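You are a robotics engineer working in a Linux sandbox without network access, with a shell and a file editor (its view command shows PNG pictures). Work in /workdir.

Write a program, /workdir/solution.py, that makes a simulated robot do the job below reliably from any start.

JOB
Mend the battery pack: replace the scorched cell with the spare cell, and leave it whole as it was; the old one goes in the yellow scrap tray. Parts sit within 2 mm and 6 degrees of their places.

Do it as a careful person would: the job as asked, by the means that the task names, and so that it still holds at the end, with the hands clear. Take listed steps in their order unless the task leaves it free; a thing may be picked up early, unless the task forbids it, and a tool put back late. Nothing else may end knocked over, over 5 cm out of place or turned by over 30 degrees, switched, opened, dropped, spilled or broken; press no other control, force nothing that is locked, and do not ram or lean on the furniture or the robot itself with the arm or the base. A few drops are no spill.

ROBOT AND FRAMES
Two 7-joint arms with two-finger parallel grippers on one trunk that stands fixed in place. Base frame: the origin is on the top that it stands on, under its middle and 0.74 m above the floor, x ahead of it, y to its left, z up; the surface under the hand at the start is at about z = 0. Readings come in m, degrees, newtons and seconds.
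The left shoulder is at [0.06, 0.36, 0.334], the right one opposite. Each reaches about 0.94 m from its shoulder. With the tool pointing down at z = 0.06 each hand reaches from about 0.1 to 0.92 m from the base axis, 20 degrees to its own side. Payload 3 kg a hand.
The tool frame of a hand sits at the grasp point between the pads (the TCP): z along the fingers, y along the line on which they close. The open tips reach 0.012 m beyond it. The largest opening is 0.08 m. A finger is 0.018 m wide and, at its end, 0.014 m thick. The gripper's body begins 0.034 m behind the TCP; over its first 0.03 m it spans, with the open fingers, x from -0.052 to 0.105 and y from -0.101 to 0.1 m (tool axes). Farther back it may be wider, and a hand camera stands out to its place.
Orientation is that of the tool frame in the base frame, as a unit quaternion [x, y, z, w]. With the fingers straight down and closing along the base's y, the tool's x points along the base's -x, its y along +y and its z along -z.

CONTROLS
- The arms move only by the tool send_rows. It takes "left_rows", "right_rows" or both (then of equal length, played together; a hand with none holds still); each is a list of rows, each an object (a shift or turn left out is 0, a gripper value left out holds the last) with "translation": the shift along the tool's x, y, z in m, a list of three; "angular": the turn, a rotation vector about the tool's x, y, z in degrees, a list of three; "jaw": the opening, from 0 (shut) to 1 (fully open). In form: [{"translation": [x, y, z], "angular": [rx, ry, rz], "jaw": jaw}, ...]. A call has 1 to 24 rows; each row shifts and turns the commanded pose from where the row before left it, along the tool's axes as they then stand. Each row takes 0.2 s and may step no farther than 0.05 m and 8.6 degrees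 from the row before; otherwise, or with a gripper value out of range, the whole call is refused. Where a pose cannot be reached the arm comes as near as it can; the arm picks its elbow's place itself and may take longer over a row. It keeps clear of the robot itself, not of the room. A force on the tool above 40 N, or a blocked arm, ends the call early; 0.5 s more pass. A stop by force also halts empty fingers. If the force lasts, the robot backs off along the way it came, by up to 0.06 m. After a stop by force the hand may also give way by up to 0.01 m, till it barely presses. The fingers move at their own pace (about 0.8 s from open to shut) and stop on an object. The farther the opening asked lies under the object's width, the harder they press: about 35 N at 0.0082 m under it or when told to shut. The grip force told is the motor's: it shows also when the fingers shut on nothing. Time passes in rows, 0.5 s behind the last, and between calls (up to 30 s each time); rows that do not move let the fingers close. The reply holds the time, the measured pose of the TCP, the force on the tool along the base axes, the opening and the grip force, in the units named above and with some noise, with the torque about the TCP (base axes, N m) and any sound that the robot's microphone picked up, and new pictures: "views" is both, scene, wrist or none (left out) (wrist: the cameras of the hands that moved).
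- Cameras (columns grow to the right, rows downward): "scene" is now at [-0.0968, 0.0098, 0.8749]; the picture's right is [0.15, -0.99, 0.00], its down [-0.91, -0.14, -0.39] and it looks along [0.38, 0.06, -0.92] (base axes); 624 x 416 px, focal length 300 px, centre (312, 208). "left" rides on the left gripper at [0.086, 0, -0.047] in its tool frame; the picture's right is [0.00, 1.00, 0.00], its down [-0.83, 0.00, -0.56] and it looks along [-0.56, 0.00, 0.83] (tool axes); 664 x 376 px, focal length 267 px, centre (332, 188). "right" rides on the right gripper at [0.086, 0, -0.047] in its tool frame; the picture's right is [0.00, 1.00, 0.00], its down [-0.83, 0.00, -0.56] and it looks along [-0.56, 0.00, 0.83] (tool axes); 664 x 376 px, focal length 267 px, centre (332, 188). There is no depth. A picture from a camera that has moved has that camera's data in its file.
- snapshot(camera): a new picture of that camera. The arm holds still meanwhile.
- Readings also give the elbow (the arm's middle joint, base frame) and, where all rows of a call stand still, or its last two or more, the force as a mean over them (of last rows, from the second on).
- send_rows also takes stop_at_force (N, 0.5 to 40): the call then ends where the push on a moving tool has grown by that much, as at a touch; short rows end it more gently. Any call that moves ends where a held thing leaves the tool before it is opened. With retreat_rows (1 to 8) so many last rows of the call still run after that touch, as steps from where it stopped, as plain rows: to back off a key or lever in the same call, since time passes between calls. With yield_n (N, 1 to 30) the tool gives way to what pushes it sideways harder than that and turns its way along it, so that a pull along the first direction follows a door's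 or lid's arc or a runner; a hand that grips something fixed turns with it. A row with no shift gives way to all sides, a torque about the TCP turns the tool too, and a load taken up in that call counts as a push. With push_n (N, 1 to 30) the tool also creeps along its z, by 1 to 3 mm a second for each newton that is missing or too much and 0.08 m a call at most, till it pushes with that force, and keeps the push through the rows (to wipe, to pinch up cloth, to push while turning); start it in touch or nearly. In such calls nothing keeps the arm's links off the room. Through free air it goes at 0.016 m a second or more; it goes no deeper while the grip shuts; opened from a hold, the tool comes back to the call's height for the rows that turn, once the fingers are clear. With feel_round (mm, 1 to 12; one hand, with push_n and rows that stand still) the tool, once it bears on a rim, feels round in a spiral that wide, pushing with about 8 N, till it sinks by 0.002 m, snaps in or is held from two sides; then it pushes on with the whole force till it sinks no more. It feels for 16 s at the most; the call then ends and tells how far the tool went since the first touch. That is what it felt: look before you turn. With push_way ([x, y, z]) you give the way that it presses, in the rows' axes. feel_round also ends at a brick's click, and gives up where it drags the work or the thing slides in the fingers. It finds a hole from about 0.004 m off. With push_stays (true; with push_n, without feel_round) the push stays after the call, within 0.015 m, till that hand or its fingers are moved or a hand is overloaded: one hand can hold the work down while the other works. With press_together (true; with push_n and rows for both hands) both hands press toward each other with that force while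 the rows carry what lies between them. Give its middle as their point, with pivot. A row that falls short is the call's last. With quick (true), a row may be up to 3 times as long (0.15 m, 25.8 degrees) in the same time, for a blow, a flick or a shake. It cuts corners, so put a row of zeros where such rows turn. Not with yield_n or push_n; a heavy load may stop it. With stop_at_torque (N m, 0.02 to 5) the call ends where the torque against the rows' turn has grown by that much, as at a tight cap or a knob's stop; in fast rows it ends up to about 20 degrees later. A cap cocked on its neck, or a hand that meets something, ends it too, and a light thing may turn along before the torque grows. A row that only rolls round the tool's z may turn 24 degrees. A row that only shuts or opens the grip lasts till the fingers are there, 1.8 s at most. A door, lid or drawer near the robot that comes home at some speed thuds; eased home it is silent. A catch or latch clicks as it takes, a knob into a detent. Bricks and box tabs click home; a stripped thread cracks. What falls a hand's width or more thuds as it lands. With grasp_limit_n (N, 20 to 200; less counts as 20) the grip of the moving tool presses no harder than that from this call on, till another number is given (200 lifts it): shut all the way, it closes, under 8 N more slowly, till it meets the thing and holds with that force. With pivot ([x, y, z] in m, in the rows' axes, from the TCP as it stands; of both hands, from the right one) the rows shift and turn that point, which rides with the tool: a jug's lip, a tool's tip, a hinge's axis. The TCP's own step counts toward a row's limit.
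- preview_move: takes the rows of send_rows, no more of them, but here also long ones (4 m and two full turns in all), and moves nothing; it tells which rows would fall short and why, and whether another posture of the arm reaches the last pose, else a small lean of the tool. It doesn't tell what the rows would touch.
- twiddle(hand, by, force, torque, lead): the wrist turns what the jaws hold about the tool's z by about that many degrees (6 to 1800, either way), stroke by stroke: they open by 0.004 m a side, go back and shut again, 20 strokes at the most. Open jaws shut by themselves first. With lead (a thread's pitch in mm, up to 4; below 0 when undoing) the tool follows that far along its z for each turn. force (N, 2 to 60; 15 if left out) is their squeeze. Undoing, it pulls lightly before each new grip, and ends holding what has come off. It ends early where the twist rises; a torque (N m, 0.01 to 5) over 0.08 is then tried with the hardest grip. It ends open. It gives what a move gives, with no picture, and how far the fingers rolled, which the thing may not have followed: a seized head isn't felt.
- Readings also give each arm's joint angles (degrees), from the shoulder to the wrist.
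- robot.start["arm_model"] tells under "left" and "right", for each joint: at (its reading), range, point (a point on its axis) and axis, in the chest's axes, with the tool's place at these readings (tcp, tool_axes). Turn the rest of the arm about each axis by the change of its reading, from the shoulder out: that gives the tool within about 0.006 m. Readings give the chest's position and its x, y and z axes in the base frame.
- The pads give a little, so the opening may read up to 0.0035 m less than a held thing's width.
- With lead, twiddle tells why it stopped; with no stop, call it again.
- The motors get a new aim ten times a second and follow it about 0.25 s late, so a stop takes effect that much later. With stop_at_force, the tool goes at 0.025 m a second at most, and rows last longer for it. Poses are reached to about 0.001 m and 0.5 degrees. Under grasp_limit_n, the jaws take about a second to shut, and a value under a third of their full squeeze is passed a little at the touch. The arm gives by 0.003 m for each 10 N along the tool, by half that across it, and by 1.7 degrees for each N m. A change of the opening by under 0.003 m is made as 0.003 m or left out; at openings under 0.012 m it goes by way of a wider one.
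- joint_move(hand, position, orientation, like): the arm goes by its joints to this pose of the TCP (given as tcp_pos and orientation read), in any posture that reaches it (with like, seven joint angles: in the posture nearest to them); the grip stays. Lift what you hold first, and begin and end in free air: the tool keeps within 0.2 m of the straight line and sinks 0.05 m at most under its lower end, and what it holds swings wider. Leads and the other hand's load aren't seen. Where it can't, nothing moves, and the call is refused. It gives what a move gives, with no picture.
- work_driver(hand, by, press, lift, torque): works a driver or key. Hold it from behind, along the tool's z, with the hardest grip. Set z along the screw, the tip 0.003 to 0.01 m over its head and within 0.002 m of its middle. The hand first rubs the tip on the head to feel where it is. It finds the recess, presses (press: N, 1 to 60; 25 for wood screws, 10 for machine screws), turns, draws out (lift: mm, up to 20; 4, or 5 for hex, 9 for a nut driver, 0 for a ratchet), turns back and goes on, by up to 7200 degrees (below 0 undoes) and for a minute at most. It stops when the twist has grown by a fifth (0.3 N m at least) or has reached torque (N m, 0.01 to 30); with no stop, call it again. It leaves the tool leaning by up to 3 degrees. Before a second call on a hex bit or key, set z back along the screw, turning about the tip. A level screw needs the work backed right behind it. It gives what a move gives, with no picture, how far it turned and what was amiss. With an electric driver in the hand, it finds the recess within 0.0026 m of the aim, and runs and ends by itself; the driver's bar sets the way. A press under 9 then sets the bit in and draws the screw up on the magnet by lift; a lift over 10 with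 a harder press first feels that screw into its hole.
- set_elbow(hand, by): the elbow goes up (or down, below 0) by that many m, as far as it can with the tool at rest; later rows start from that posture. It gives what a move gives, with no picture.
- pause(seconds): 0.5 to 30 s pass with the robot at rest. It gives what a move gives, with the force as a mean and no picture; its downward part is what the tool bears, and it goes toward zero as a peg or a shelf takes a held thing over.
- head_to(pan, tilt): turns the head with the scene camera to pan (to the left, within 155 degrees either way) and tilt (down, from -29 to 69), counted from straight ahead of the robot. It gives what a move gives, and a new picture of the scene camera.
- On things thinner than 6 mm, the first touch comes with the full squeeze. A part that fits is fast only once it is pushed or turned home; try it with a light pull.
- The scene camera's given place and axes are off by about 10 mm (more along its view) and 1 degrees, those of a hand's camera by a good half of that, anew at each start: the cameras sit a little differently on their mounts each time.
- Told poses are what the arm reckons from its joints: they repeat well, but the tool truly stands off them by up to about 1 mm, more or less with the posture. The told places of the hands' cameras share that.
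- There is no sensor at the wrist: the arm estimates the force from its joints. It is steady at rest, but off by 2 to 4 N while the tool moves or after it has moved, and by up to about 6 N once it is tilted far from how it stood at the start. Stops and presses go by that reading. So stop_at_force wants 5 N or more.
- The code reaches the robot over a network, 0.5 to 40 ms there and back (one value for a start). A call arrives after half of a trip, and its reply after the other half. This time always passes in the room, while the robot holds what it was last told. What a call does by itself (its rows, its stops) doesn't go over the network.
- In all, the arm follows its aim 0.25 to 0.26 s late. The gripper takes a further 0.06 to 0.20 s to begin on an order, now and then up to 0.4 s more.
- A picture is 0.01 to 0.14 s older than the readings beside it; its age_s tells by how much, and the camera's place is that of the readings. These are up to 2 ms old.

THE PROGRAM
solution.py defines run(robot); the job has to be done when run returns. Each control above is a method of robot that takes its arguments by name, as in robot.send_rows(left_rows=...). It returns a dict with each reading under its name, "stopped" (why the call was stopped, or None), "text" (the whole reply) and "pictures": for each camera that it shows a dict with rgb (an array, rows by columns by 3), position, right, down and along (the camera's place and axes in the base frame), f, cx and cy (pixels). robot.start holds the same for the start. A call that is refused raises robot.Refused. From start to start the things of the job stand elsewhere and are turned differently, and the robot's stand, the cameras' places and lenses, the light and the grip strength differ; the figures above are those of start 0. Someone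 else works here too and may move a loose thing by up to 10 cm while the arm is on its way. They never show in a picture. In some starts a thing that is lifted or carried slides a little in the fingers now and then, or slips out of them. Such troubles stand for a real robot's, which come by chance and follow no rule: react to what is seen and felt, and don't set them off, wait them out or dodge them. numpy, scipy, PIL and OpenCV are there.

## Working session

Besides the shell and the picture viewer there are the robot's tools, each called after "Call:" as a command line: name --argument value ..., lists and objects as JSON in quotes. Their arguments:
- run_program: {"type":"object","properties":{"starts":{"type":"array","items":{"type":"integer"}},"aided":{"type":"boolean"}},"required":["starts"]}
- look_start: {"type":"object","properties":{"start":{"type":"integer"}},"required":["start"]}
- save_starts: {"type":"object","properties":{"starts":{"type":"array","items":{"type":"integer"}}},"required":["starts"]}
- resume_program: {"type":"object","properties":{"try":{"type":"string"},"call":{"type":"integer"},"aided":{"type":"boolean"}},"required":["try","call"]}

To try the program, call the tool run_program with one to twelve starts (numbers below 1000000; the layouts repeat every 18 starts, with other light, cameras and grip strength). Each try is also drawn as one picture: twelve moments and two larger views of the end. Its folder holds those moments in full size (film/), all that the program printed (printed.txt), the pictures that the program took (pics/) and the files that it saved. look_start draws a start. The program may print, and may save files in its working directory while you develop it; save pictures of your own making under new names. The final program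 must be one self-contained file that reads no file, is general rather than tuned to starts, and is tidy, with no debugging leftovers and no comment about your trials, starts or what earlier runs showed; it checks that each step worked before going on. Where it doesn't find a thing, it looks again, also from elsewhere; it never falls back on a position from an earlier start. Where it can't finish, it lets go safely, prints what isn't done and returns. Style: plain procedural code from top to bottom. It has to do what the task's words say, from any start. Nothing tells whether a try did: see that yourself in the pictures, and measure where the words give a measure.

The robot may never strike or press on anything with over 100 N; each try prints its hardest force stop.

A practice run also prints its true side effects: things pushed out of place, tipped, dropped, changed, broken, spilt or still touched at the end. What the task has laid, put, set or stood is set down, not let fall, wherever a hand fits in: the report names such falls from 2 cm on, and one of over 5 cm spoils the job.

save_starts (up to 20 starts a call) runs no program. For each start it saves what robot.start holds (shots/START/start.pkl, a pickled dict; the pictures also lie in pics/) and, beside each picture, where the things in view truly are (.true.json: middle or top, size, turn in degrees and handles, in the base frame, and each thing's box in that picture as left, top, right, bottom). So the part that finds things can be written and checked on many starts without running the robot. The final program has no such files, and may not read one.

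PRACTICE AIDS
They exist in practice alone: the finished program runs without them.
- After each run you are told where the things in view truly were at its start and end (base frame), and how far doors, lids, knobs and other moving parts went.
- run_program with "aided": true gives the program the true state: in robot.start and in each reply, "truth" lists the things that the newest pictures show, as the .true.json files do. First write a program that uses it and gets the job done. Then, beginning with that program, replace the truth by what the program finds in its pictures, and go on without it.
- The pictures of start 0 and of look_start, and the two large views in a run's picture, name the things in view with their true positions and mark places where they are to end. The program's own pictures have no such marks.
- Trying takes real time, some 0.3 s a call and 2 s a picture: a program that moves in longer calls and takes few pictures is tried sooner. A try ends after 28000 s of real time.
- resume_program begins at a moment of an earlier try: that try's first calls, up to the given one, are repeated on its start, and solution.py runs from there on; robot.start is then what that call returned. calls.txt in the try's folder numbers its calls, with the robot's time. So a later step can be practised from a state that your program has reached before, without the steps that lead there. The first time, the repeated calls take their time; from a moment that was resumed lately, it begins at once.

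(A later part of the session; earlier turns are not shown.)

```bash
cd /workdir/src; cat e_stub.py f_job.py
```

```text
# ---------------------------------------------------------------- seeing (aided stand-in)
TRUE = {"pack": "battery pack shell", "cover": "pack cover", "board": "protection board", "spare": "spare cell",
        "scorched": "scorched cell", "tray": "scrap"}


def log(*a):
    line = " ".join(map(str, ("[%6.1f]" % state["reply"]["time_s"],) + a))
    open("log.txt", "a").write(line + "\n")
    if any(w in line for w in ("TROUBLE", "CRASH", "DONE", "FAILED", "MOVED", "SLID", "REFUSED", "scorched at")):
        state.setdefault("summary", []).append(line[:110] if "CRASH" not in line else line[-300:])


def P(T):
    return "(%.4f %.4f %.4f %.1f)" % (*T[:3, 3], wrap(yaw_of(T)))


def true_frame(t):
    if "top" in t and "centre" not in t:
        return flat(t["top"][0], t["top"][1], 0, t["yaw"])
    return flat(t["centre"][0], t["centre"][1], t["centre"][2] - t["size"][2] / 2, t["yaw"])


def picture(camera, tag=""):
    reply = call("snapshot", camera=camera)
    pic = reply["pictures"][camera]
    pic["truth"] = {t["name"]: t for t in reply["truth"] if t["name"] != "leaflet" or t["centre"][1] > -0.4}
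    pic["all"] = reply["truth"]
    state.setdefault("shots", []).append(dict(camera=camera, tag=tag, truth=reply["truth"],
        cam={k: pic[k] for k in ("position", "right", "down", "along", "f", "cx", "cy")},
        tool={h: tool(h) for h in HANDS}, joints={h: joints(h) for h in HANDS},
        width={h: float(reading(h, "width")) for h in HANDS}, held=dict(state["held"]), inside=dict(state["inside"]),
        time=state["reply"]["time_s"]))
    return pic


def survey():
    for hand in HANDS:
        park(hand)
    pic = picture("scene", "survey")
    T = pic["truth"]
    if not state["at"]:
        T = {**{t["name"]: t for t in state["robot"].start["truth"] if t["name"] != "leaflet" or t["centre"][1] > -0.4}, **T}
        state["fixed"] = {n: T[n] for n in ("leaflet", "spare cell rest") if n in T}
    T = {**state["fixed"], **T}
    pic["all"] = list(pic["all"]) + list(state["fixed"].values())
    if "leaflet" in T:
        state["leaflet"] = at_height(true_frame(T["leaflet"]), 0) @ shift(y=-0.0965)
    state["clutter"] = np.vstack([spread(true_frame(t), np.array(t["size"][:2]) / 2, 0.01) for t in pic["all"]
                                  if t["name"] not in list(TRUE.values()) + ["yellow scrap tray", "lithium cell"]]
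                                 + [spread(flat(0.278, -0.165, 0, 90), (0.09, 0.018))] * ("spare cell rest" not in T))
    for name in TRUE:
        if name not in state["inside"] and name not in state["held"].values() and TRUE[name] in T:
            state["at"][name] = true_frame(T[TRUE[name]])
    log("survey", {n: P(F) for n, F in state["at"].items()})


def measure(name, pic):
    name = "pack" if name in state["inside"] else name
    if TRUE[name] not in pic["truth"]:
        if name == "pack" and "pack cover" in pic["truth"] and "cover" in state["inside"]:
            state["at"][name] = true_frame(pic["truth"]["pack cover"]) @ shift(z=-0.008)
            return
        log("not in the truth", name)
        return
    new = true_frame(pic["truth"][TRUE[name]])
    if difference(new, state["at"][name])[0] > 0.003:
        log("MOVED", name, P(state["at"][name]), "->", P(new))
    state["at"][name] = new


def held_pose(hand, name, pic):
    t = pic["truth"].get(TRUE[name]) or pic["truth"].get("pack cover" if name == "pack" else "")
    if t is None:
        log("held thing not in the truth", name)
        return state["in hand"]
    H = inverse(tool(hand)) @ true_frame(t)
    if t["name"] != TRUE[name]:
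        H = H @ shift(z=-0.008)
    G, old = inverse(H), inverse(state["in hand"])
    log("in hand", name, P(G), "was", P(old), "tilt", t["tilt"], t["foot_top_z"], "SLID" * bool(difference(G, old)[0] > 0.0018))
    return inverse(frame([G[0, 3], 0, G[2, 3]], old[:3, :3]))


def find_scorched(hand):
    pic = picture(hand, "bays")
    s = apply(inverse(state["at"]["pack"]), pic["truth"]["scorched cell"]["centre"])[0]
    log("scorched at", round(s, 3))
    return min(BAYS, key=lambda bay: abs(bay - s))


def seated(hand, name, place):
    pic = picture(hand, "check " + name)
    measure("pack", pic)
    t = pic["truth"].get(TRUE[name])
    if t is None:
        log("check: not in the truth", name)
        return True
    D = inverse(state["at"]["pack"] @ place) @ true_frame(t)
    log("check", name, P(D), "tilt", t["tilt"], t["foot_top_z"])
    return np.linalg.norm(D[:3, 3]) < 0.0025


def calibrate():
    pack = state["at"]["pack"]
    for hand in HANDS:
        count = 0
        for heading, z, back in ((0, 0.11, 0.05), (90, 0.13, 0.0), (180, 0.11, 0.05), (270, 0.09, 0.0), (45, 0.16, 0.02), (225, 0.16, 0.02), (135, 0.13, 0.04), (315, 0.13, 0.04)):
            view = pack @ downward(0, 0, z, heading) @ shift(x=back)
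            if count < 5 and posture(hand, view) is not None:
                try:
                    travel(hand, view)
                except Trouble as trouble:
                    log("calibration", trouble)
                    continue
                measure("pack", picture(hand, "calibrate"))
                count += 1
        log("calibration views", hand, count)


# ---------------------------------------------------------------- handling

WIDTH = {"pack": 0.034, "cover": 0.034, "board": 0.016, "spare": 0.018, "scorched": 0.018}
OVER_THE_WALLS = 0.0208


def where(name):
    if name in state["inside"]:
        return state["at"]["pack"] @ state["inside"][name]
    return state["at"][name]


def holds(hand, name):
    return -0.003 < float(reading(hand, "width")) - WIDTH[name] < 0.0015


def check_hold(hand, name):
    if not holds(hand, name):
        raise Trouble("the %s is not in the %s hand" % (name, hand))


def look_from_above(hand, name, grip, alone=True):
    """Hovers over a thing till the hand's camera finds it where it is expected."""
    for _ in range(4):
        expected = where(name)
        travel(hand, at_height(expected @ grip, HOVER), HOVER - (expected @ grip)[2, 3], alone=alone)
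        measure(name, picture(hand, "above " + name))
        distance, angle = difference(expected, where(name))
        if distance < 0.012 and angle < 8:
            return
    raise Trouble("the %s does not stay in one place" % name)


def take_hold(hand, name, grasp):
    top = HEIGHT["pack"] + 0.017
    settle(hand, at_height(grasp, top), 0.0008)
    if not lower(hand, top - grasp[2, 3], 8.0, 0.003) and tool(hand)[2, 3] > grasp[2, 3] + 0.002:
        raise Trouble("the %s hand met something over the %s" % (hand, name))
    set_opening(hand, 0.0)
    log("grip", hand, name, reading(hand, "width"), reading(hand, "grasp_force"), reading(hand, "force"), P(tool(hand)))
    check_hold(hand, name)


def lift(hand, name):
    state["held"][hand] = name
    state["inside"].pop(name, None)
    state["at"][name] = tool(hand) @ state["in hand"]
    z = tool(hand)[2, 3] + CARRY - state["at"][name][2, 3]
    if not rise(hand, z, 0.005):
        raise Trouble("the %s could not be lifted: %s" % (name, state["reply"]["stopped"]))
    check_hold(hand, name)


def pick(hand, name, grip):
    set_opening(hand, WIDTH[name] + 0.014)
    look_from_above(hand, name, grip)
    grasp = where(name) @ grip
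    if name in state["inside"]:
        grasp = at_height(grasp, max(grasp[2, 3], state["at"]["pack"][2, 3] + OVER_THE_WALLS))
    take_hold(hand, name, grasp)
    state["in hand"] = inverse(tool(hand)) @ where(name)
    lift(hand, name)


def carry(hand, name, goal):
    """Carries the held thing to above the tool pose, and looks how it sits in the fingers there."""
    z = CARRY + inverse(state["in hand"])[2, 3]
    travel(hand, at_height(goal, z), z - goal[2, 3], HALF[name][0])
    check_hold(hand, name)
    shot = picture(hand, "carry " + name)
    state["in hand"] = held_pose(hand, name, shot)
    return shot


def let_go(hand, name):
    state["at"][name] = tool(hand) @ state["in hand"]
    state["held"].pop(hand, None)
    set_opening(hand, WIDTH[name] + 0.014)
    rise(hand, HOVER)


def set_down(hand, name, goal):
    carry(hand, name, goal @ inverse(state["in hand"]))
    grasp = goal @ inverse(state["in hand"])
    grasp = at_height(grasp, max(grasp[2, 3], goal[2, 3] + 0.013))
    settle(hand, shift(z=CARRY - goal[2, 3]) @ grasp, 0.002)
    lower(hand, CARRY - goal[2, 3], step=0.003)
    check_hold(hand, name)
    log("set down", name, P(tool(hand)), "goal", P(grasp), reading(hand, "force"), state["reply"]["stopped"])
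    if tool(hand)[2, 3] > grasp[2, 3] + 0.004:
        rise(hand, CARRY + grasp[2, 3])
        raise Trouble("the %s met something on the way down" % name)
    let_go(hand, name)


def put_in(hand, name, place):
    """Lowers the held part onto its place in the pack, and keeps hold of it."""
    for _ in range(3):
        for _ in range(3):
            expected = state["at"]["pack"]
            view = next(side_views(hand, name, expected, inverse(state["in hand"])), None)
            if view is None:
                raise Trouble("the %s hand has no view of the pack" % hand)
            measure("pack", carry(hand, name, view))
            if difference(expected, state["at"]["pack"])[0] < 0.012:
                break
        goal = state["at"]["pack"] @ place
        carry(hand, name, goal @ inverse(state["in hand"]))
        grasp = goal @ inverse(state["in hand"])
        grasp = at_height(grasp, max(grasp[2, 3], state["at"]["pack"][2, 3] + OVER_THE_WALLS))
        depth = HEIGHT["pack"] + 0.003 - place[2, 3] if name != "spare" else 0.026
        settle(hand, shift(z=depth) @ grasp)
        lower(hand, depth)
        left = tool(hand)[2, 3] - grasp[2, 3]
        log("put in", name, P(tool(hand)), "goal", P(grasp), reading(hand, "force"), state["reply"]["stopped"], heard("click"))
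        check_hold(hand, name)
        if left < (0.004 if name == "cover" else 0.0015):
            return
        rise(hand, grasp[2, 3] + CARRY - place[2, 3], 0.005)
    raise Trouble("the %s does not go into its place" % name)


def fit(hand, name, place):
    put_in(hand, name, place)
    if name == "cover":
        for _ in range(8):
            follow(hand, shift(z=-0.001) @ state["aim"][hand], [1, 1])
            log("press", P(tool(hand)), reading(hand, "force"), [l for l in state["reply"]["text"].split("\n") if "heard" in l])
            if heard("click", "snap"):
                break
        follow(hand, tool(hand), [1, 1, 1])
    let_go(hand, name)
    if not seated(hand, name, place):
        raise Trouble("the %s does not sit right" % name)
    state["inside"][name] = place
    del state["at"][name]


def move_aside(name, spots, exact=True):
    start = where(name)
    hand, grip, goal = with_margins(lambda: plan_move(name, start, spots(), exact=exact),
                                    "no hand can take the %s to a free place" % name)
    log("move", name, hand, P(grip), "to", P(goal), state["margin"])
    pick(hand, name, grip)
    set_down(hand, name, goal)


def move_in(name, place):
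    goal = state["at"]["pack"] @ place
    for state["margin"] in MARGINS:
        plan = plan_move(name, where(name), [goal], True)
        if plan:
            break
    else:
        move_aside(name, lambda: (T for T in table_spots(name, goal) if plan_move(name, T, [goal], True)), False)
        return move_in(name, place)
    hand, grip, _ = plan
    log("move in", name, hand, P(grip), state["margin"])
    pick(hand, name, grip)
    fit(hand, name, place)


# ---------------------------------------------------------------- the job

def make_room():
    state["margin"] = MARGINS[1]
    if not workable(state["at"]["pack"]):
        state.setdefault("home", state["at"]["pack"])
        move_aside("pack", lambda: work_spots(state["at"]["pack"]))


def take_cover_off():
    if "cover" not in state["inside"]:
        return
    make_room()
    holder, hold, pull = with_margins(lambda: plan_pull(state["at"]["pack"]), "the hands cannot both reach the pack")
    puller = OTHER[holder]
    log("pull", holder, P(hold), P(pull), state["margin"])
    for hand in HANDS:
        set_opening(hand, WIDTH["pack"] + 0.018)
    look_from_above(holder, "pack", hold)
    take_hold(holder, "pack", state["at"]["pack"] @ hold)
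    travel(puller, at_height(state["at"]["pack"] @ pull, 0.065), 0.04, alone=False)
    measure("pack", picture(puller, "pull"))
    take_hold(puller, "pack", state["at"]["pack"] @ pull)
    state["in hand"] = inverse(tool(puller)) @ where("cover")
    for _ in range(6):
        follow(puller, shift(z=0.003) @ state["aim"][puller], [1, 1])
        log("pulling", P(tool(puller)), reading(puller, "force"), reading(holder, "force"), heard("pop"))
        if heard("pop"):
            break
    else:
        follow(puller, shift(z=-0.018) @ state["aim"][puller], [1] * 8)
        raise Trouble("the cover does not come off")
    state["held"][puller] = "cover"
    del state["inside"]["cover"]
    set_opening(holder, WIDTH["pack"] + 0.014)
    rise(holder, HOVER)
    park(holder)
    lift(puller, "cover")
    put_aside(puller)


def put_aside(hand):
    name, grip = state["held"][hand], inverse(state["in hand"])
    near = tool(hand) @ state["in hand"]
    goal = with_margins(lambda: next((T for T in table_spots(name, near) if can_handle(hand, name, T @ grip)), None),
                        "there is no free place for the %s" % name)
    set_down(hand, name, goal)


def take_board_off():
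    if "board" in state["inside"]:
        move_aside("board", lambda: table_spots("board", where("board")))


def scrap_old_cell():
    if "bay" not in state:
        hand, grip, _ = with_margins(lambda: plan_move("spare", state["at"]["pack"], [state["at"]["pack"]]), "no view")
        look_from_above(hand, "pack", grip)
        state["bay"] = state["inside"]["scorched"] = shift(find_scorched(hand), 0, CELL_SEAT)
    for state["margin"] in MARGINS:
        plan = plan_move("scorched", where("scorched"), tray_spots())
        if plan:
            break
    else:
        move_aside("scorched", lambda: (T for T in table_spots("scorched", where("scorched"))
                                        if plan_move("scorched", T, tray_spots())))
        return scrap_old_cell()
    hand, grip, goal = plan
    log("scrap", hand, P(grip), P(goal), state["margin"])
    pick(hand, "scorched", grip)
    for _ in range(3):
        expected = state["at"]["tray"]
        measure("tray", carry(hand, "scorched", goal @ grip))
        goal = with_margins(lambda: next((T for T in tray_spots() if can_handle(hand, "scorched", T @ grip)), None),
                            "the %s hand does not reach the tray" % hand)
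        if difference(expected, state["at"]["tray"])[0] < 0.012:
            break
    set_down(hand, "scorched", goal)
    picture(hand, "in tray")


def put_spare_in():
    move_in("spare", state["bay"])


def put_board_on():
    move_in("board", shift(z=BOARD_SEAT))


def put_cover_on():
    move_in("cover", shift(z=COVER_SEAT))


def put_pack_back():
    if "home" in state:
        home = state["home"]
        move_aside("pack", lambda: [home] * int(room(home, HALF["pack"], obstacles("pack")) > 0.005))


def recover():
    for hand in HANDS:
        name = state["held"].get(hand)
        if name and holds(hand, name):
            put_aside(hand)
        else:
            state["held"].pop(hand, None)
            set_opening(hand, max(0.03, float(reading(hand, "width")) + 0.014))
            rise(hand, HOVER)
            if name:
                picture(hand, "lost " + name)
    survey()


def run(robot):
    state.clear()
    state.update(robot=robot, reply=robot.start, margin=MARGINS[0], at={}, held={}, chance=np.random.default_rng(0))
    state["inside"] = {"cover": shift(z=COVER_SEAT), "board": shift(z=BOARD_SEAT)}
    state["aim"] = {hand: tool(hand) for hand in HANDS}
    try:
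        for hand in HANDS:
            rise(hand, 0.34, 0.03)
        survey()
        calibrate()
        for step in (take_cover_off, take_board_off, scrap_old_cell, put_spare_in, put_board_on, put_cover_on,
                     put_pack_back):
            for attempt in range(4):
                try:
                    log("STEP", step.__name__)
                    step()
                    break
                except Trouble as trouble:
                    log("TROUBLE", trouble)
                    recover()
            else:
                log("FAILED")
                return
        survey()
        log("DONE")
    except Exception:
        import traceback
        log("CRASH", traceback.format_exc())
    finally:
        print(" | ".join(state.get("summary", []))[-700:])
        import pickle
        pickle.dump(state.get("shots"), open("shots.pkl", "wb"))
```

```bash
cd /workdir; ls; ls runs | tail -40; ls runs/015_start1 runs/015_start1/pics | head -80; cat rot.py; cat montage.py
```

```text
base.py
kin.py
main.py
montage.py
pics
rot.py
runs
shots
solution.py
src
start0
t1.py
t2.py
t3.py
tri.py
v
002_start0
003_start0
004_start0
005_start0
006_start0
007_start0
008_start0
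009_start13
009_start5
010_start13
011_start13
012_start0
013_start0
014_start1
014_start2
014_start3
014_start4
014_start5
014_start6
014_start7
014_start8
014_start9
015_start1
015_start2
015_start3
015_start4
015_start5
015_start6
015_start7
015_start8
015_start9
runs/015_start1:
calls.txt
film
film.png
log.txt
pics
printed.txt
shots.pkl
solution.py

runs/015_start1/pics:
000_left.json
000_left.png
000_right.json
000_right.png
000_scene.json
000_scene.png
006_scene.json
006_scene.png
009_left.json
009_left.png
012_left.json
012_left.png
014_left.json
014_left.png
017_left.json
017_left.png
019_left.json
019_left.png
025_right.json
025_right.png
028_right.json
028_right.png
030_right.json
030_right.png
033_right.json
033_right.png
035_right.json
035_right.png
042_left.json
042_left.png
053_right.json
053_right.png
070_right.json
070_right.png
079_right.json
079_right.png
086_right.json
086_right.png
093_right.json
093_right.png
094_right.json
094_right.png
098_right.json
098_right.png
105_right.json
105_right.png
107_right.json
107_right.png
113_right.json
113_right.png
120_left.json
120_left.png
129_left.json
129_left.png
131_left.json
131_left.png
140_left.json
140_left.png
143_left.json
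143_left.png
150_left.json
150_left.png
152_left.json
152_left.png
161_left.json
161_left.png
168_right.json
168_right.png
174_right.json
import sys,numpy as np
from PIL import Image
# montage of wrist pictures, turned upright, brightened
out,cols,scale,gam=sys.argv[1],int(sys.argv[2]),float(sys.argv[3]),float(sys.argv[4])
ims=[]
for f in sys.argv[5:]:
    i=Image.open(f).convert('RGB')
    if 'scene' not in f and 'film' not in f: i=i.rotate(180)
    i=Image.fromarray((255*(np.asarray(i)/255.)**gam).astype(np.uint8))
    ims.append(i.resize((int(i.width*scale),int(i.height*scale)),Image.BICUBIC))
w=max(i.width for i in ims);h=max(i.height for i in ims)
M=Image.new('RGB',(w*cols,h*((len(ims)+cols-1)//cols)))
for k,i in enumerate(ims): M.paste(i,((k%cols)*w,(k//cols)*h))
M.save(out)
import sys
from PIL import Image
def montage(files, out, cols=2, scale=1.0):
    ims=[Image.open(f).convert('RGB') for f in files]
    w=max(i.width for i in ims); h=max(i.height for i in ims)
    w=int(w*scale);h=int(h*scale)
    rows=(len(ims)+cols-1)//cols
    M=Image.new('RGB',(w*cols,h*rows))
    for k,i in enumerate(ims):
        M.paste(i.resize((int(i.width*scale),int(i.height*scale)),Image.LANCZOS),((k%cols)*w,(k//cols)*h))
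    M.save(out)
if __name__=='__main__':
    montage(sys.argv[4:],sys.argv[1],int(sys.argv[2]),float(sys.argv[3]))
```

```bash
cd /workdir; python3 -c "
import pickle
s=pickle.load(open('runs/015_start1/shots.pkl','rb'))
for i,x in enumerate(s): print(i+1,x['camera'],x['tag'],x['held'],list(x['inside']))
import pprint
pprint.pprint(s[1]['truth'])
pprint.pprint(s[1]['cam'])
"
```

```text
1 scene survey {} ['cover', 'board']
2 left calibrate {} ['cover', 'board']
3 left calibrate {} ['cover', 'board']
4 left calibrate {} ['cover', 'board']
5 left calibrate {} ['cover', 'board']
6 left calibrate {} ['cover', 'board']
7 right calibrate {} ['cover', 'board']
8 right calibrate {} ['cover', 'board']
9 right calibrate {} ['cover', 'board']
10 right calibrate {} ['cover', 'board']
11 right calibrate {} ['cover', 'board']
12 left above pack {} ['cover', 'board']
13 right pull {} ['cover', 'board']
14 right carry cover {'right': 'cover'} ['board']
15 right above board {} ['board']
16 right carry board {'right': 'board'} []
17 right above pack {} []
18 right bays {} []
19 right above scorched {} ['scorched']
20 right carry scorched {'right': 'scorched'} []
21 right carry scorched {'right': 'scorched'} []
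22 right in tray {} []
23 left above spare {} []
24 left carry spare {'left': 'spare'} []
25 left carry spare {'left': 'spare'} []
26 left check spare {} []
27 left above board {} ['spare']
28 left carry board {'left': 'board'} ['spare']
29 left carry board {'left': 'board'} ['spare']
30 left check board {} ['spare']
31 right above cover {} ['spare', 'board']
32 right carry cover {'right': 'cover'} ['spare', 'board']
33 right carry cover {'right': 'cover'} ['spare', 'board']
34 right check cover {} ['spare', 'board']
35 scene survey {} ['spare', 'board', 'cover']
[{'centre': [0.266, -0.022, 0.016],
  'foot_top_z': [0.0, 0.031],
  'name': 'battery pack shell',
  'size': [0.26, 0.034, 0.031],
  'tilt': 0,
  'yaw': -131.0},
 {'centre': [0.227, -0.298, 0.009],
  'foot_top_z': [0.0, 0.018],
  'name': 'spare cell',
  'size': [0.064, 0.018, 0.018],
  'tilt': 0,
  'yaw': -157.0},
 {'centre': [0.266, -0.022, 0.02],
  'foot_top_z': [0.008, 0.031],
  'name': 'pack cover',
  'size': [0.215, 0.034, 0.023],
  'tilt': 0,
  'yaw': -131.0},
 {'name': 'scrap',
  'size': [0.124, 0.079],
  'top': [0.223, 0.217, 0.004],
  'yaw': -106.0},
 {'centre': [0.51, -0.051, 0.133],
  'foot_top_z': [0.0, 0.265],
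  'name': 'leaflet',
  'size': [0.42, 0.193, 0.265],
  'tilt': 0,
  'yaw': -95.0},
 {'centre': [0.223, 0.217, 0.013],
  'foot_top_z': [0.0, 0.025],
  'name': 'yellow scrap tray',
  'size': [0.13, 0.085, 0.025],
  'tilt': 0,
  'yaw': -106.0},
 {'centre': [0.278, -0.215, 0.003],
  'foot_top_z': [0.0, 0.007],
  'name': 'spare cell rest',
  'size': [0.076, 0.036, 0.007],
  'tilt': 0,
  'yaw': -90.0}]
{'along': array([-0.3703, -0.4212, -0.8279]),
 'cx': 332.0,
 'cy': 188.0,
 'down': array([-0.5419, -0.626 ,  0.5609]),
 'f': 267.2,
 'position': array([0.356 , 0.0801, 0.1581]),
 'right': array([ 0.7545, -0.6563, -0.0035])}
```

```bash
cd /workdir; ls runs/015_start1/pics/*.png | sed 's/.*\///' | tr '\n' ' '; cat runs/015_start1/pics/009_left.json; python3 rot.py v/a1.png 3 1 0.8 $(ls runs/015_start1/pics/*.png | sed -n '5,16p'); python3 rot.py v/a2.png 3 1 0.8 $(ls runs/015_start1/pics/*.png | sed -n '17,28p');  python3 rot.py v/a3.png 3 1 0.8 $(ls runs/015_start1/pics/*.png | sed -n '29,38p')
```

```text
000_left.png 000_right.png 000_scene.png 006_scene.png 009_left.png 012_left.png 014_left.png 017_left.png 019_left.png 025_right.png 028_right.png 030_right.png 033_right.png 035_right.png 042_left.png 053_right.png 070_right.png 079_right.png 086_right.png 093_right.png 094_right.png 098_right.png 105_right.png 107_right.png 113_right.png 120_left.png 129_left.png 131_left.png 140_left.png 143_left.png 150_left.png 152_left.png 161_left.png 168_right.png 174_right.png 177_right.png 195_right.png 199_scene.png {"position": [0.356, 0.0801, 0.1581], "right": [0.7545, -0.6563, -0.0035], "down": [-0.5419, -0.626, 0.5609], "along": [-0.3703, -0.4212, -0.8279], "f": 267.2, "cx": 332.0, "cy": 188.0, "age_s": 0.042}
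```

View /workdir/v/a1.png

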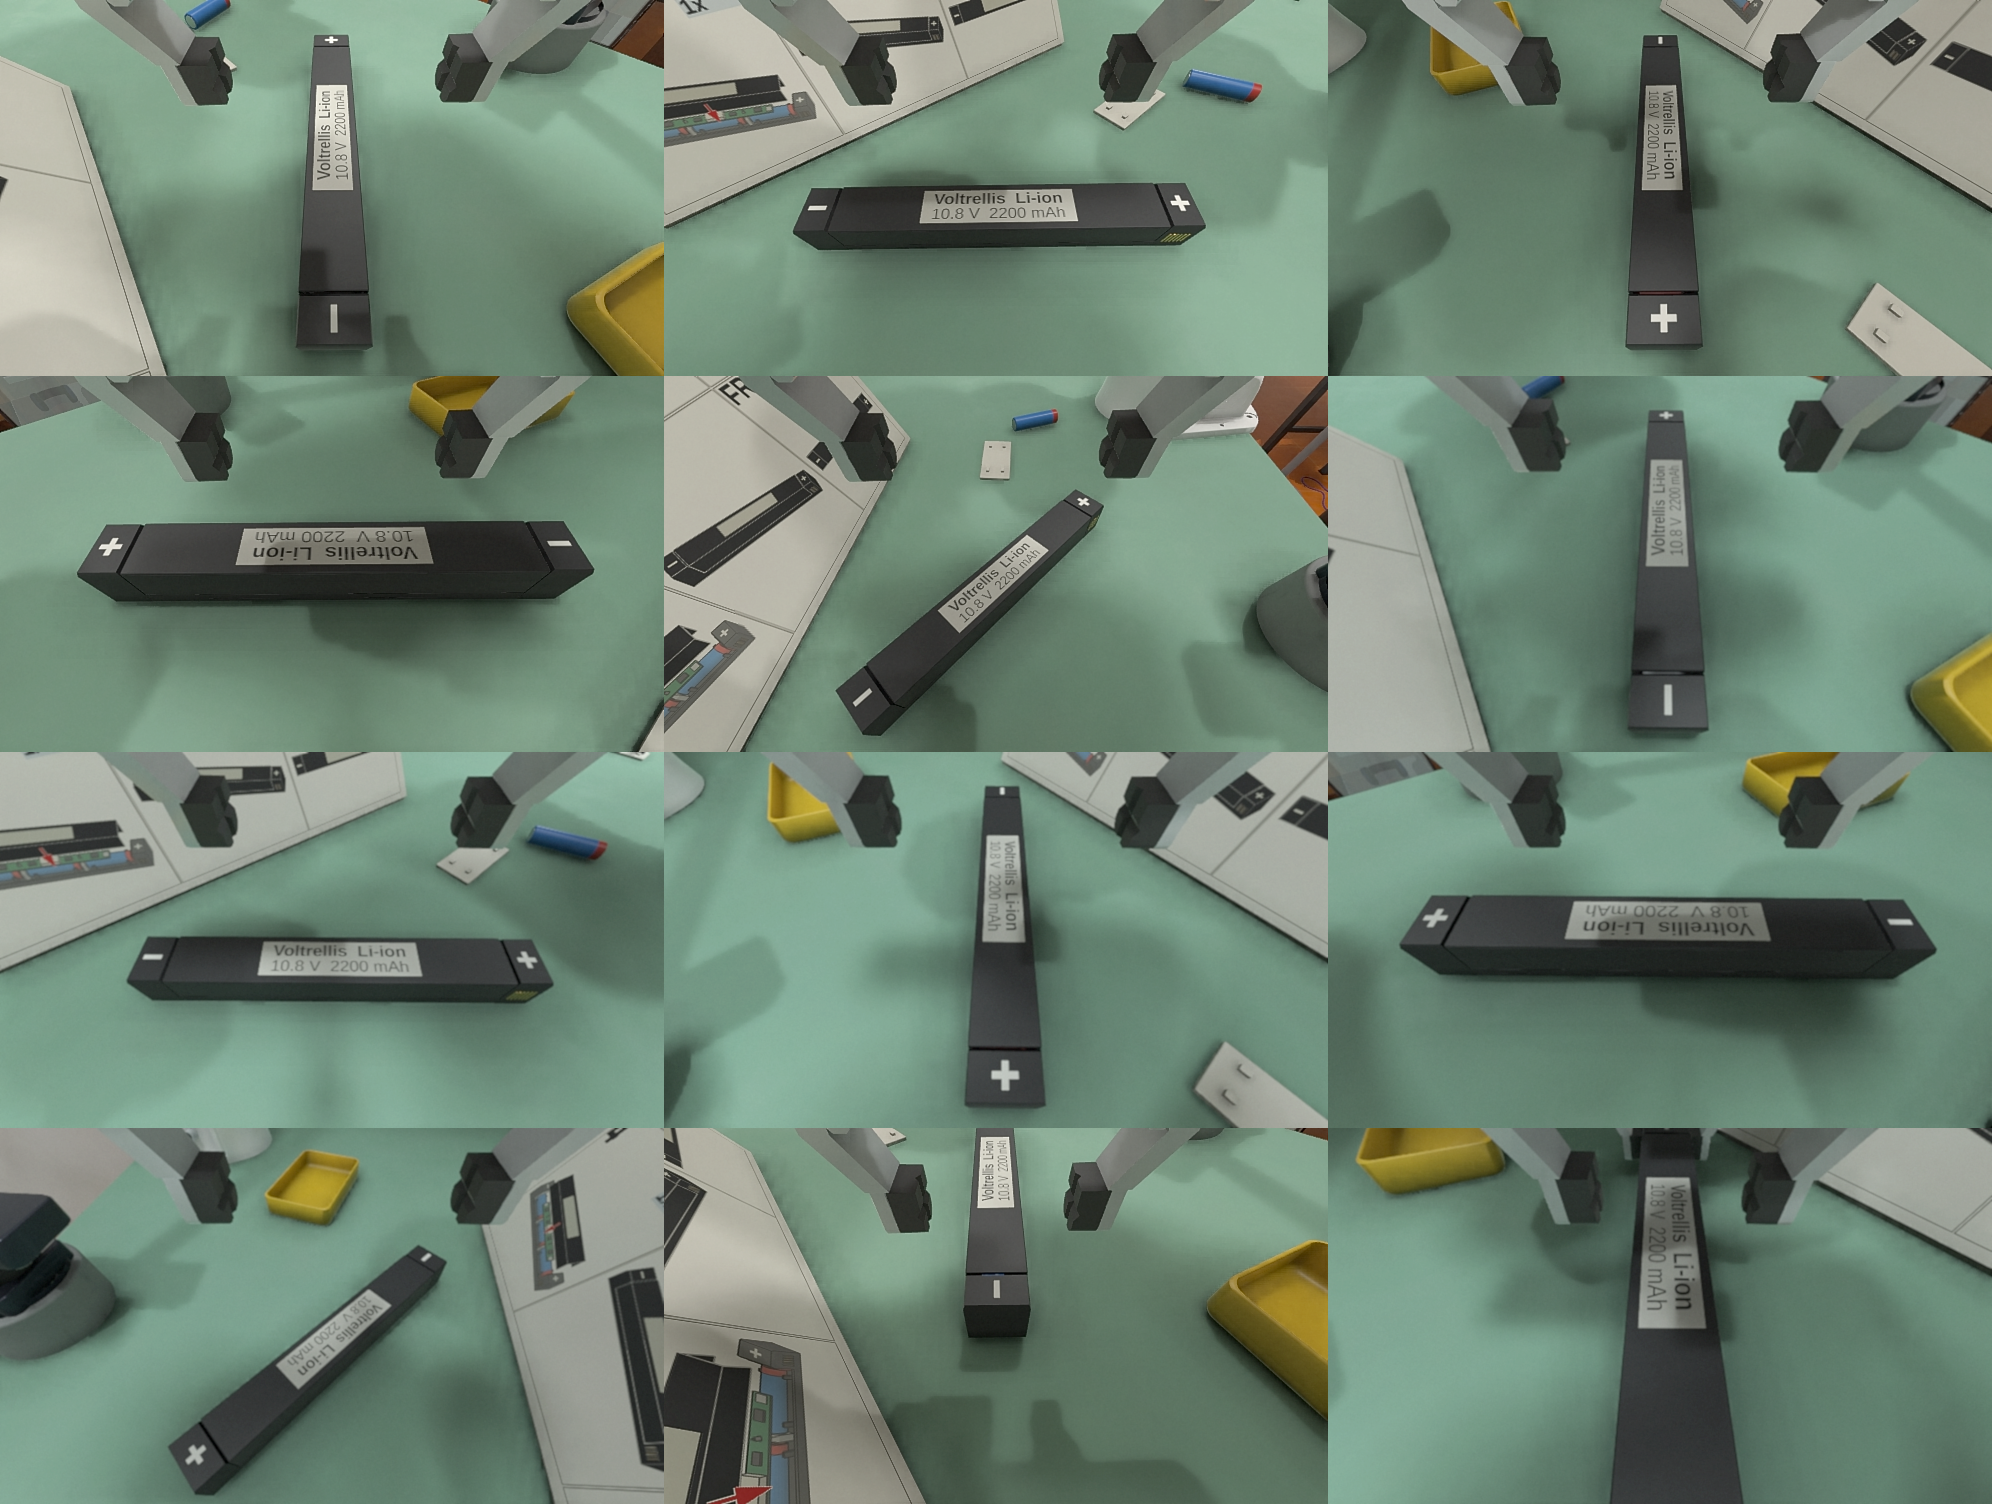

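View /workdir/v/a2.png

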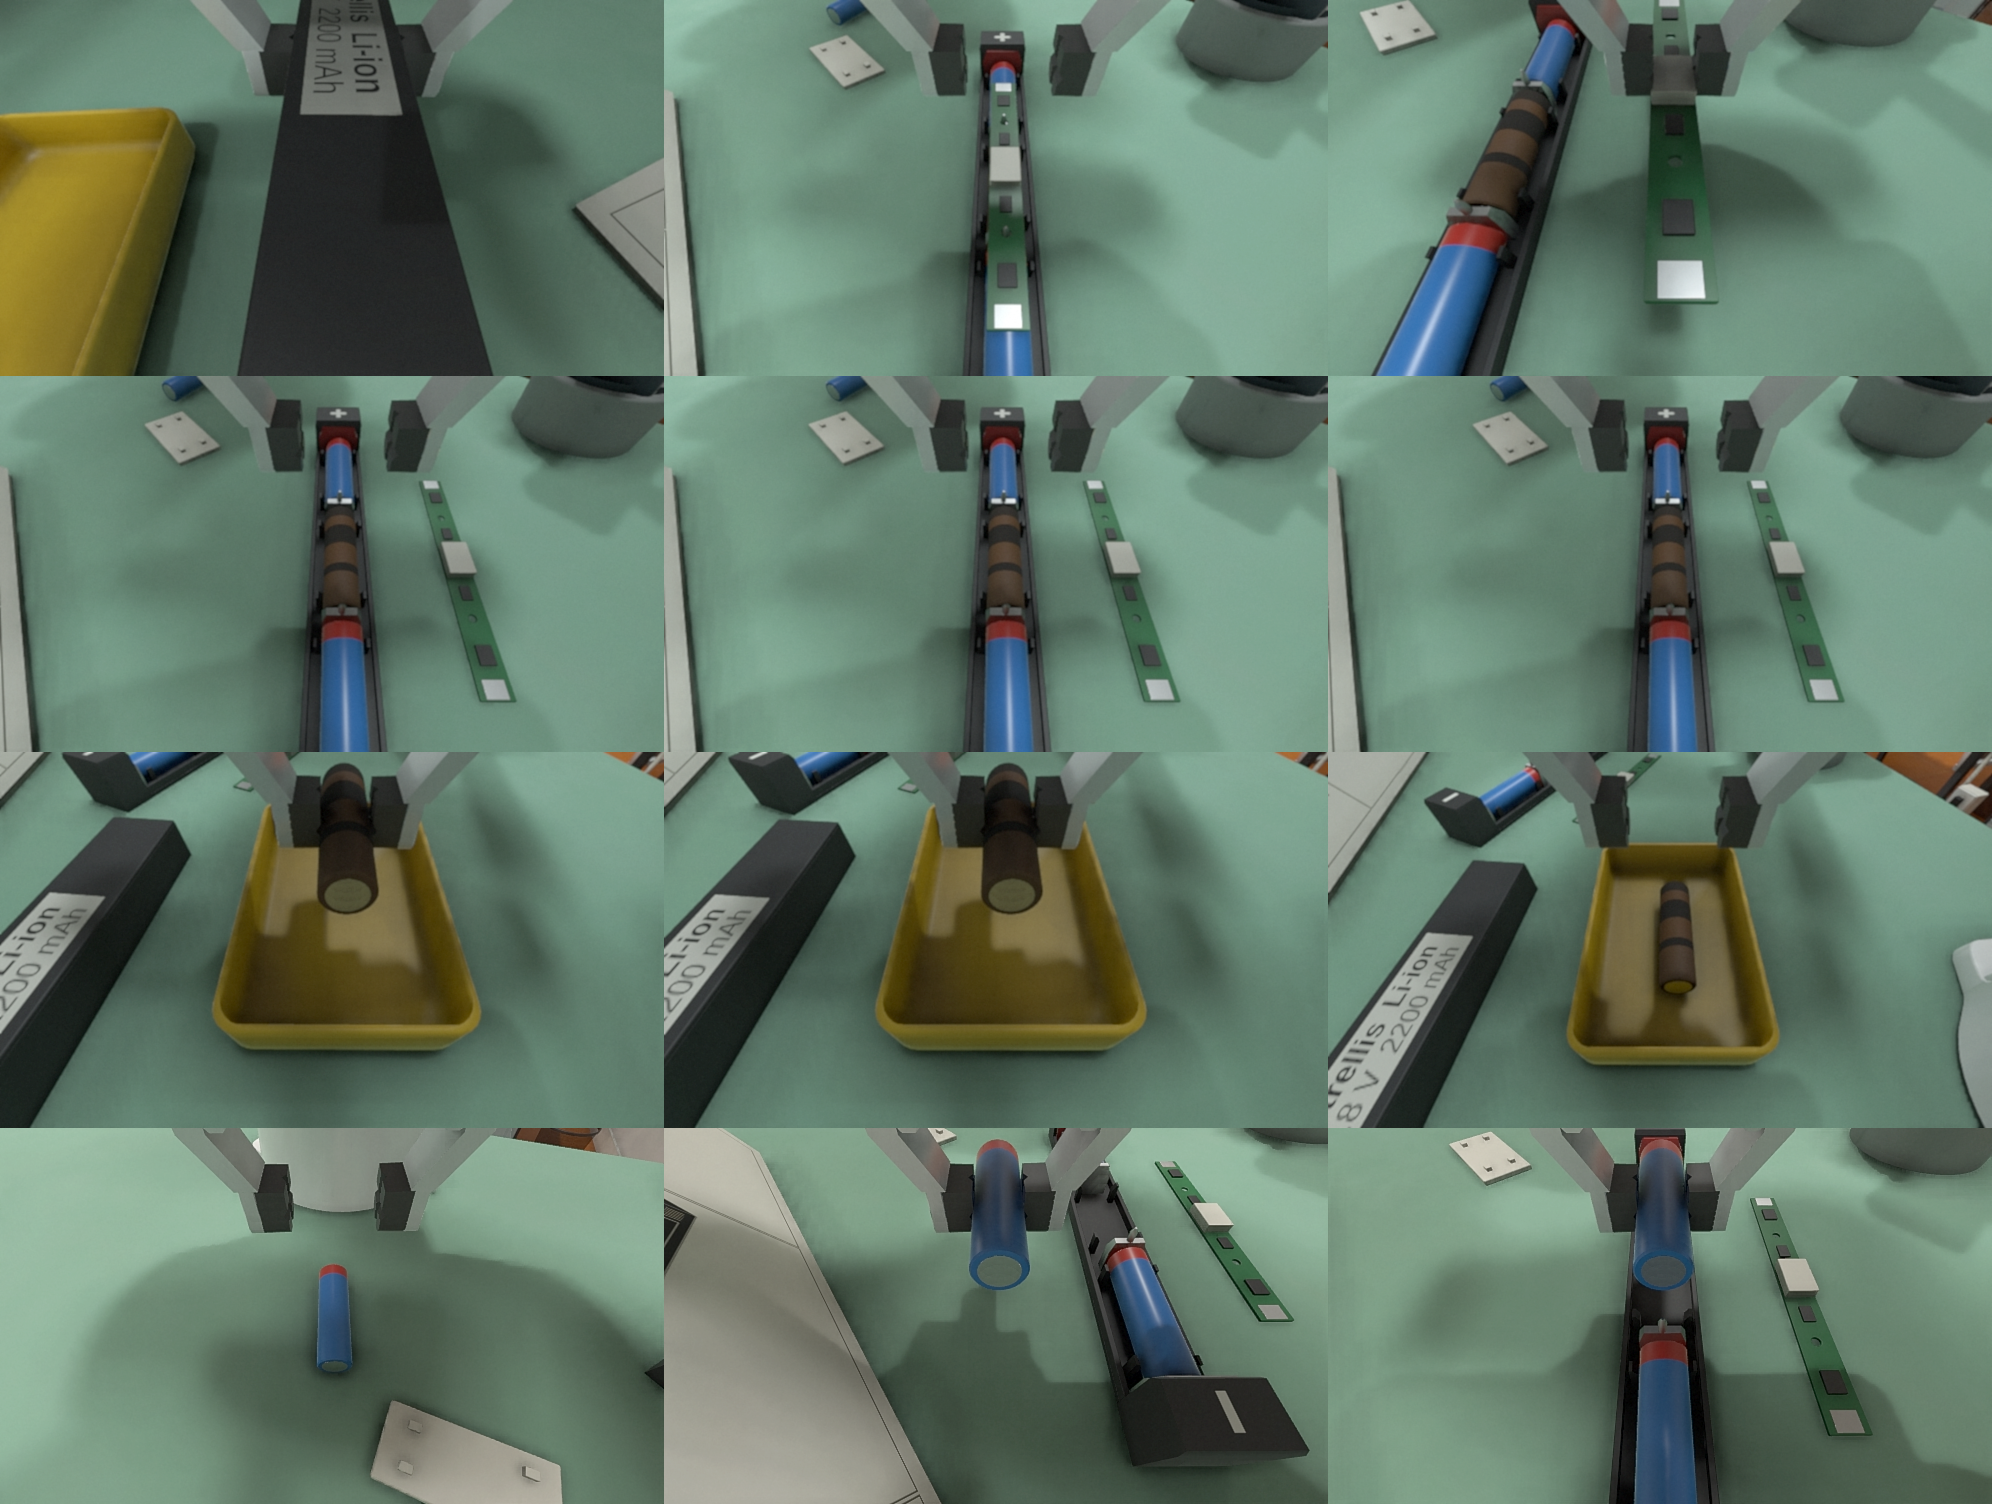

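View /workdir/v/a3.png

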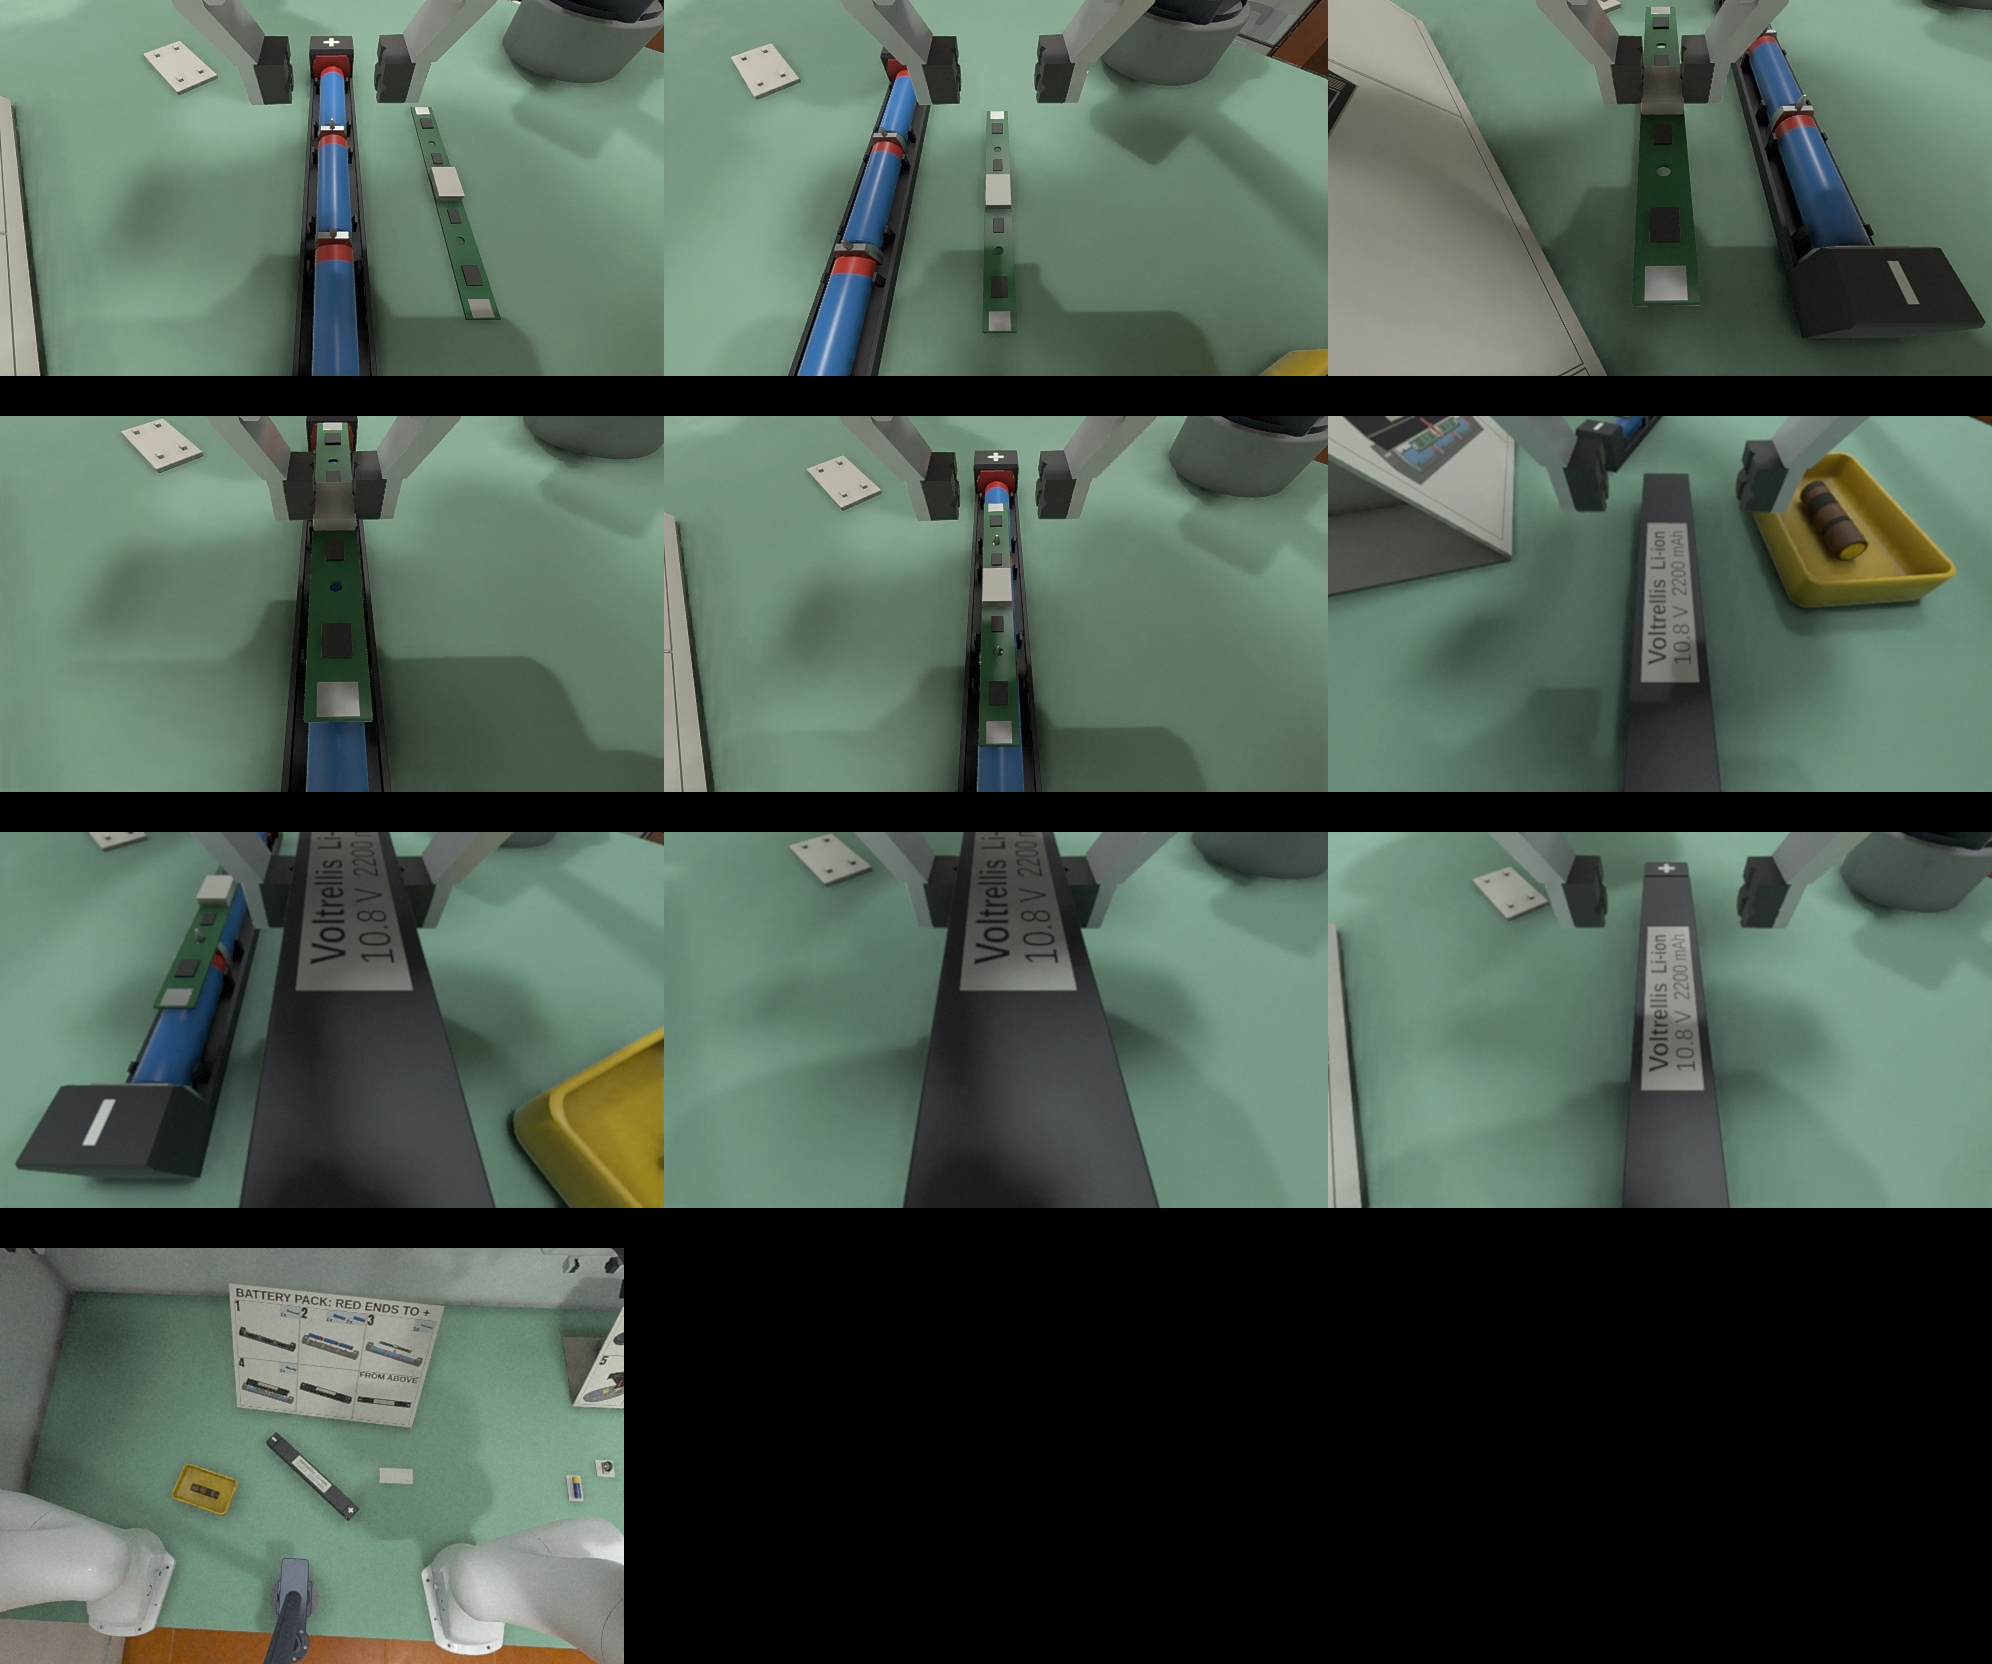

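```bash
cd /workdir; python3 rot.py v/a1.png 3 1 1 $(for k in 1 2 3 4 5 6 7 8 9; do ls runs/015_start$k/pics/*scene.png | sed -n 2p; done); python3 rot.py v/a2.png 3 1 1 $(for k in 0 10 11 12 13 14 15 16 17; do ls shots/$k/pics/*scene.png | sed -n 1p; done)
```

```text
(no output)
```

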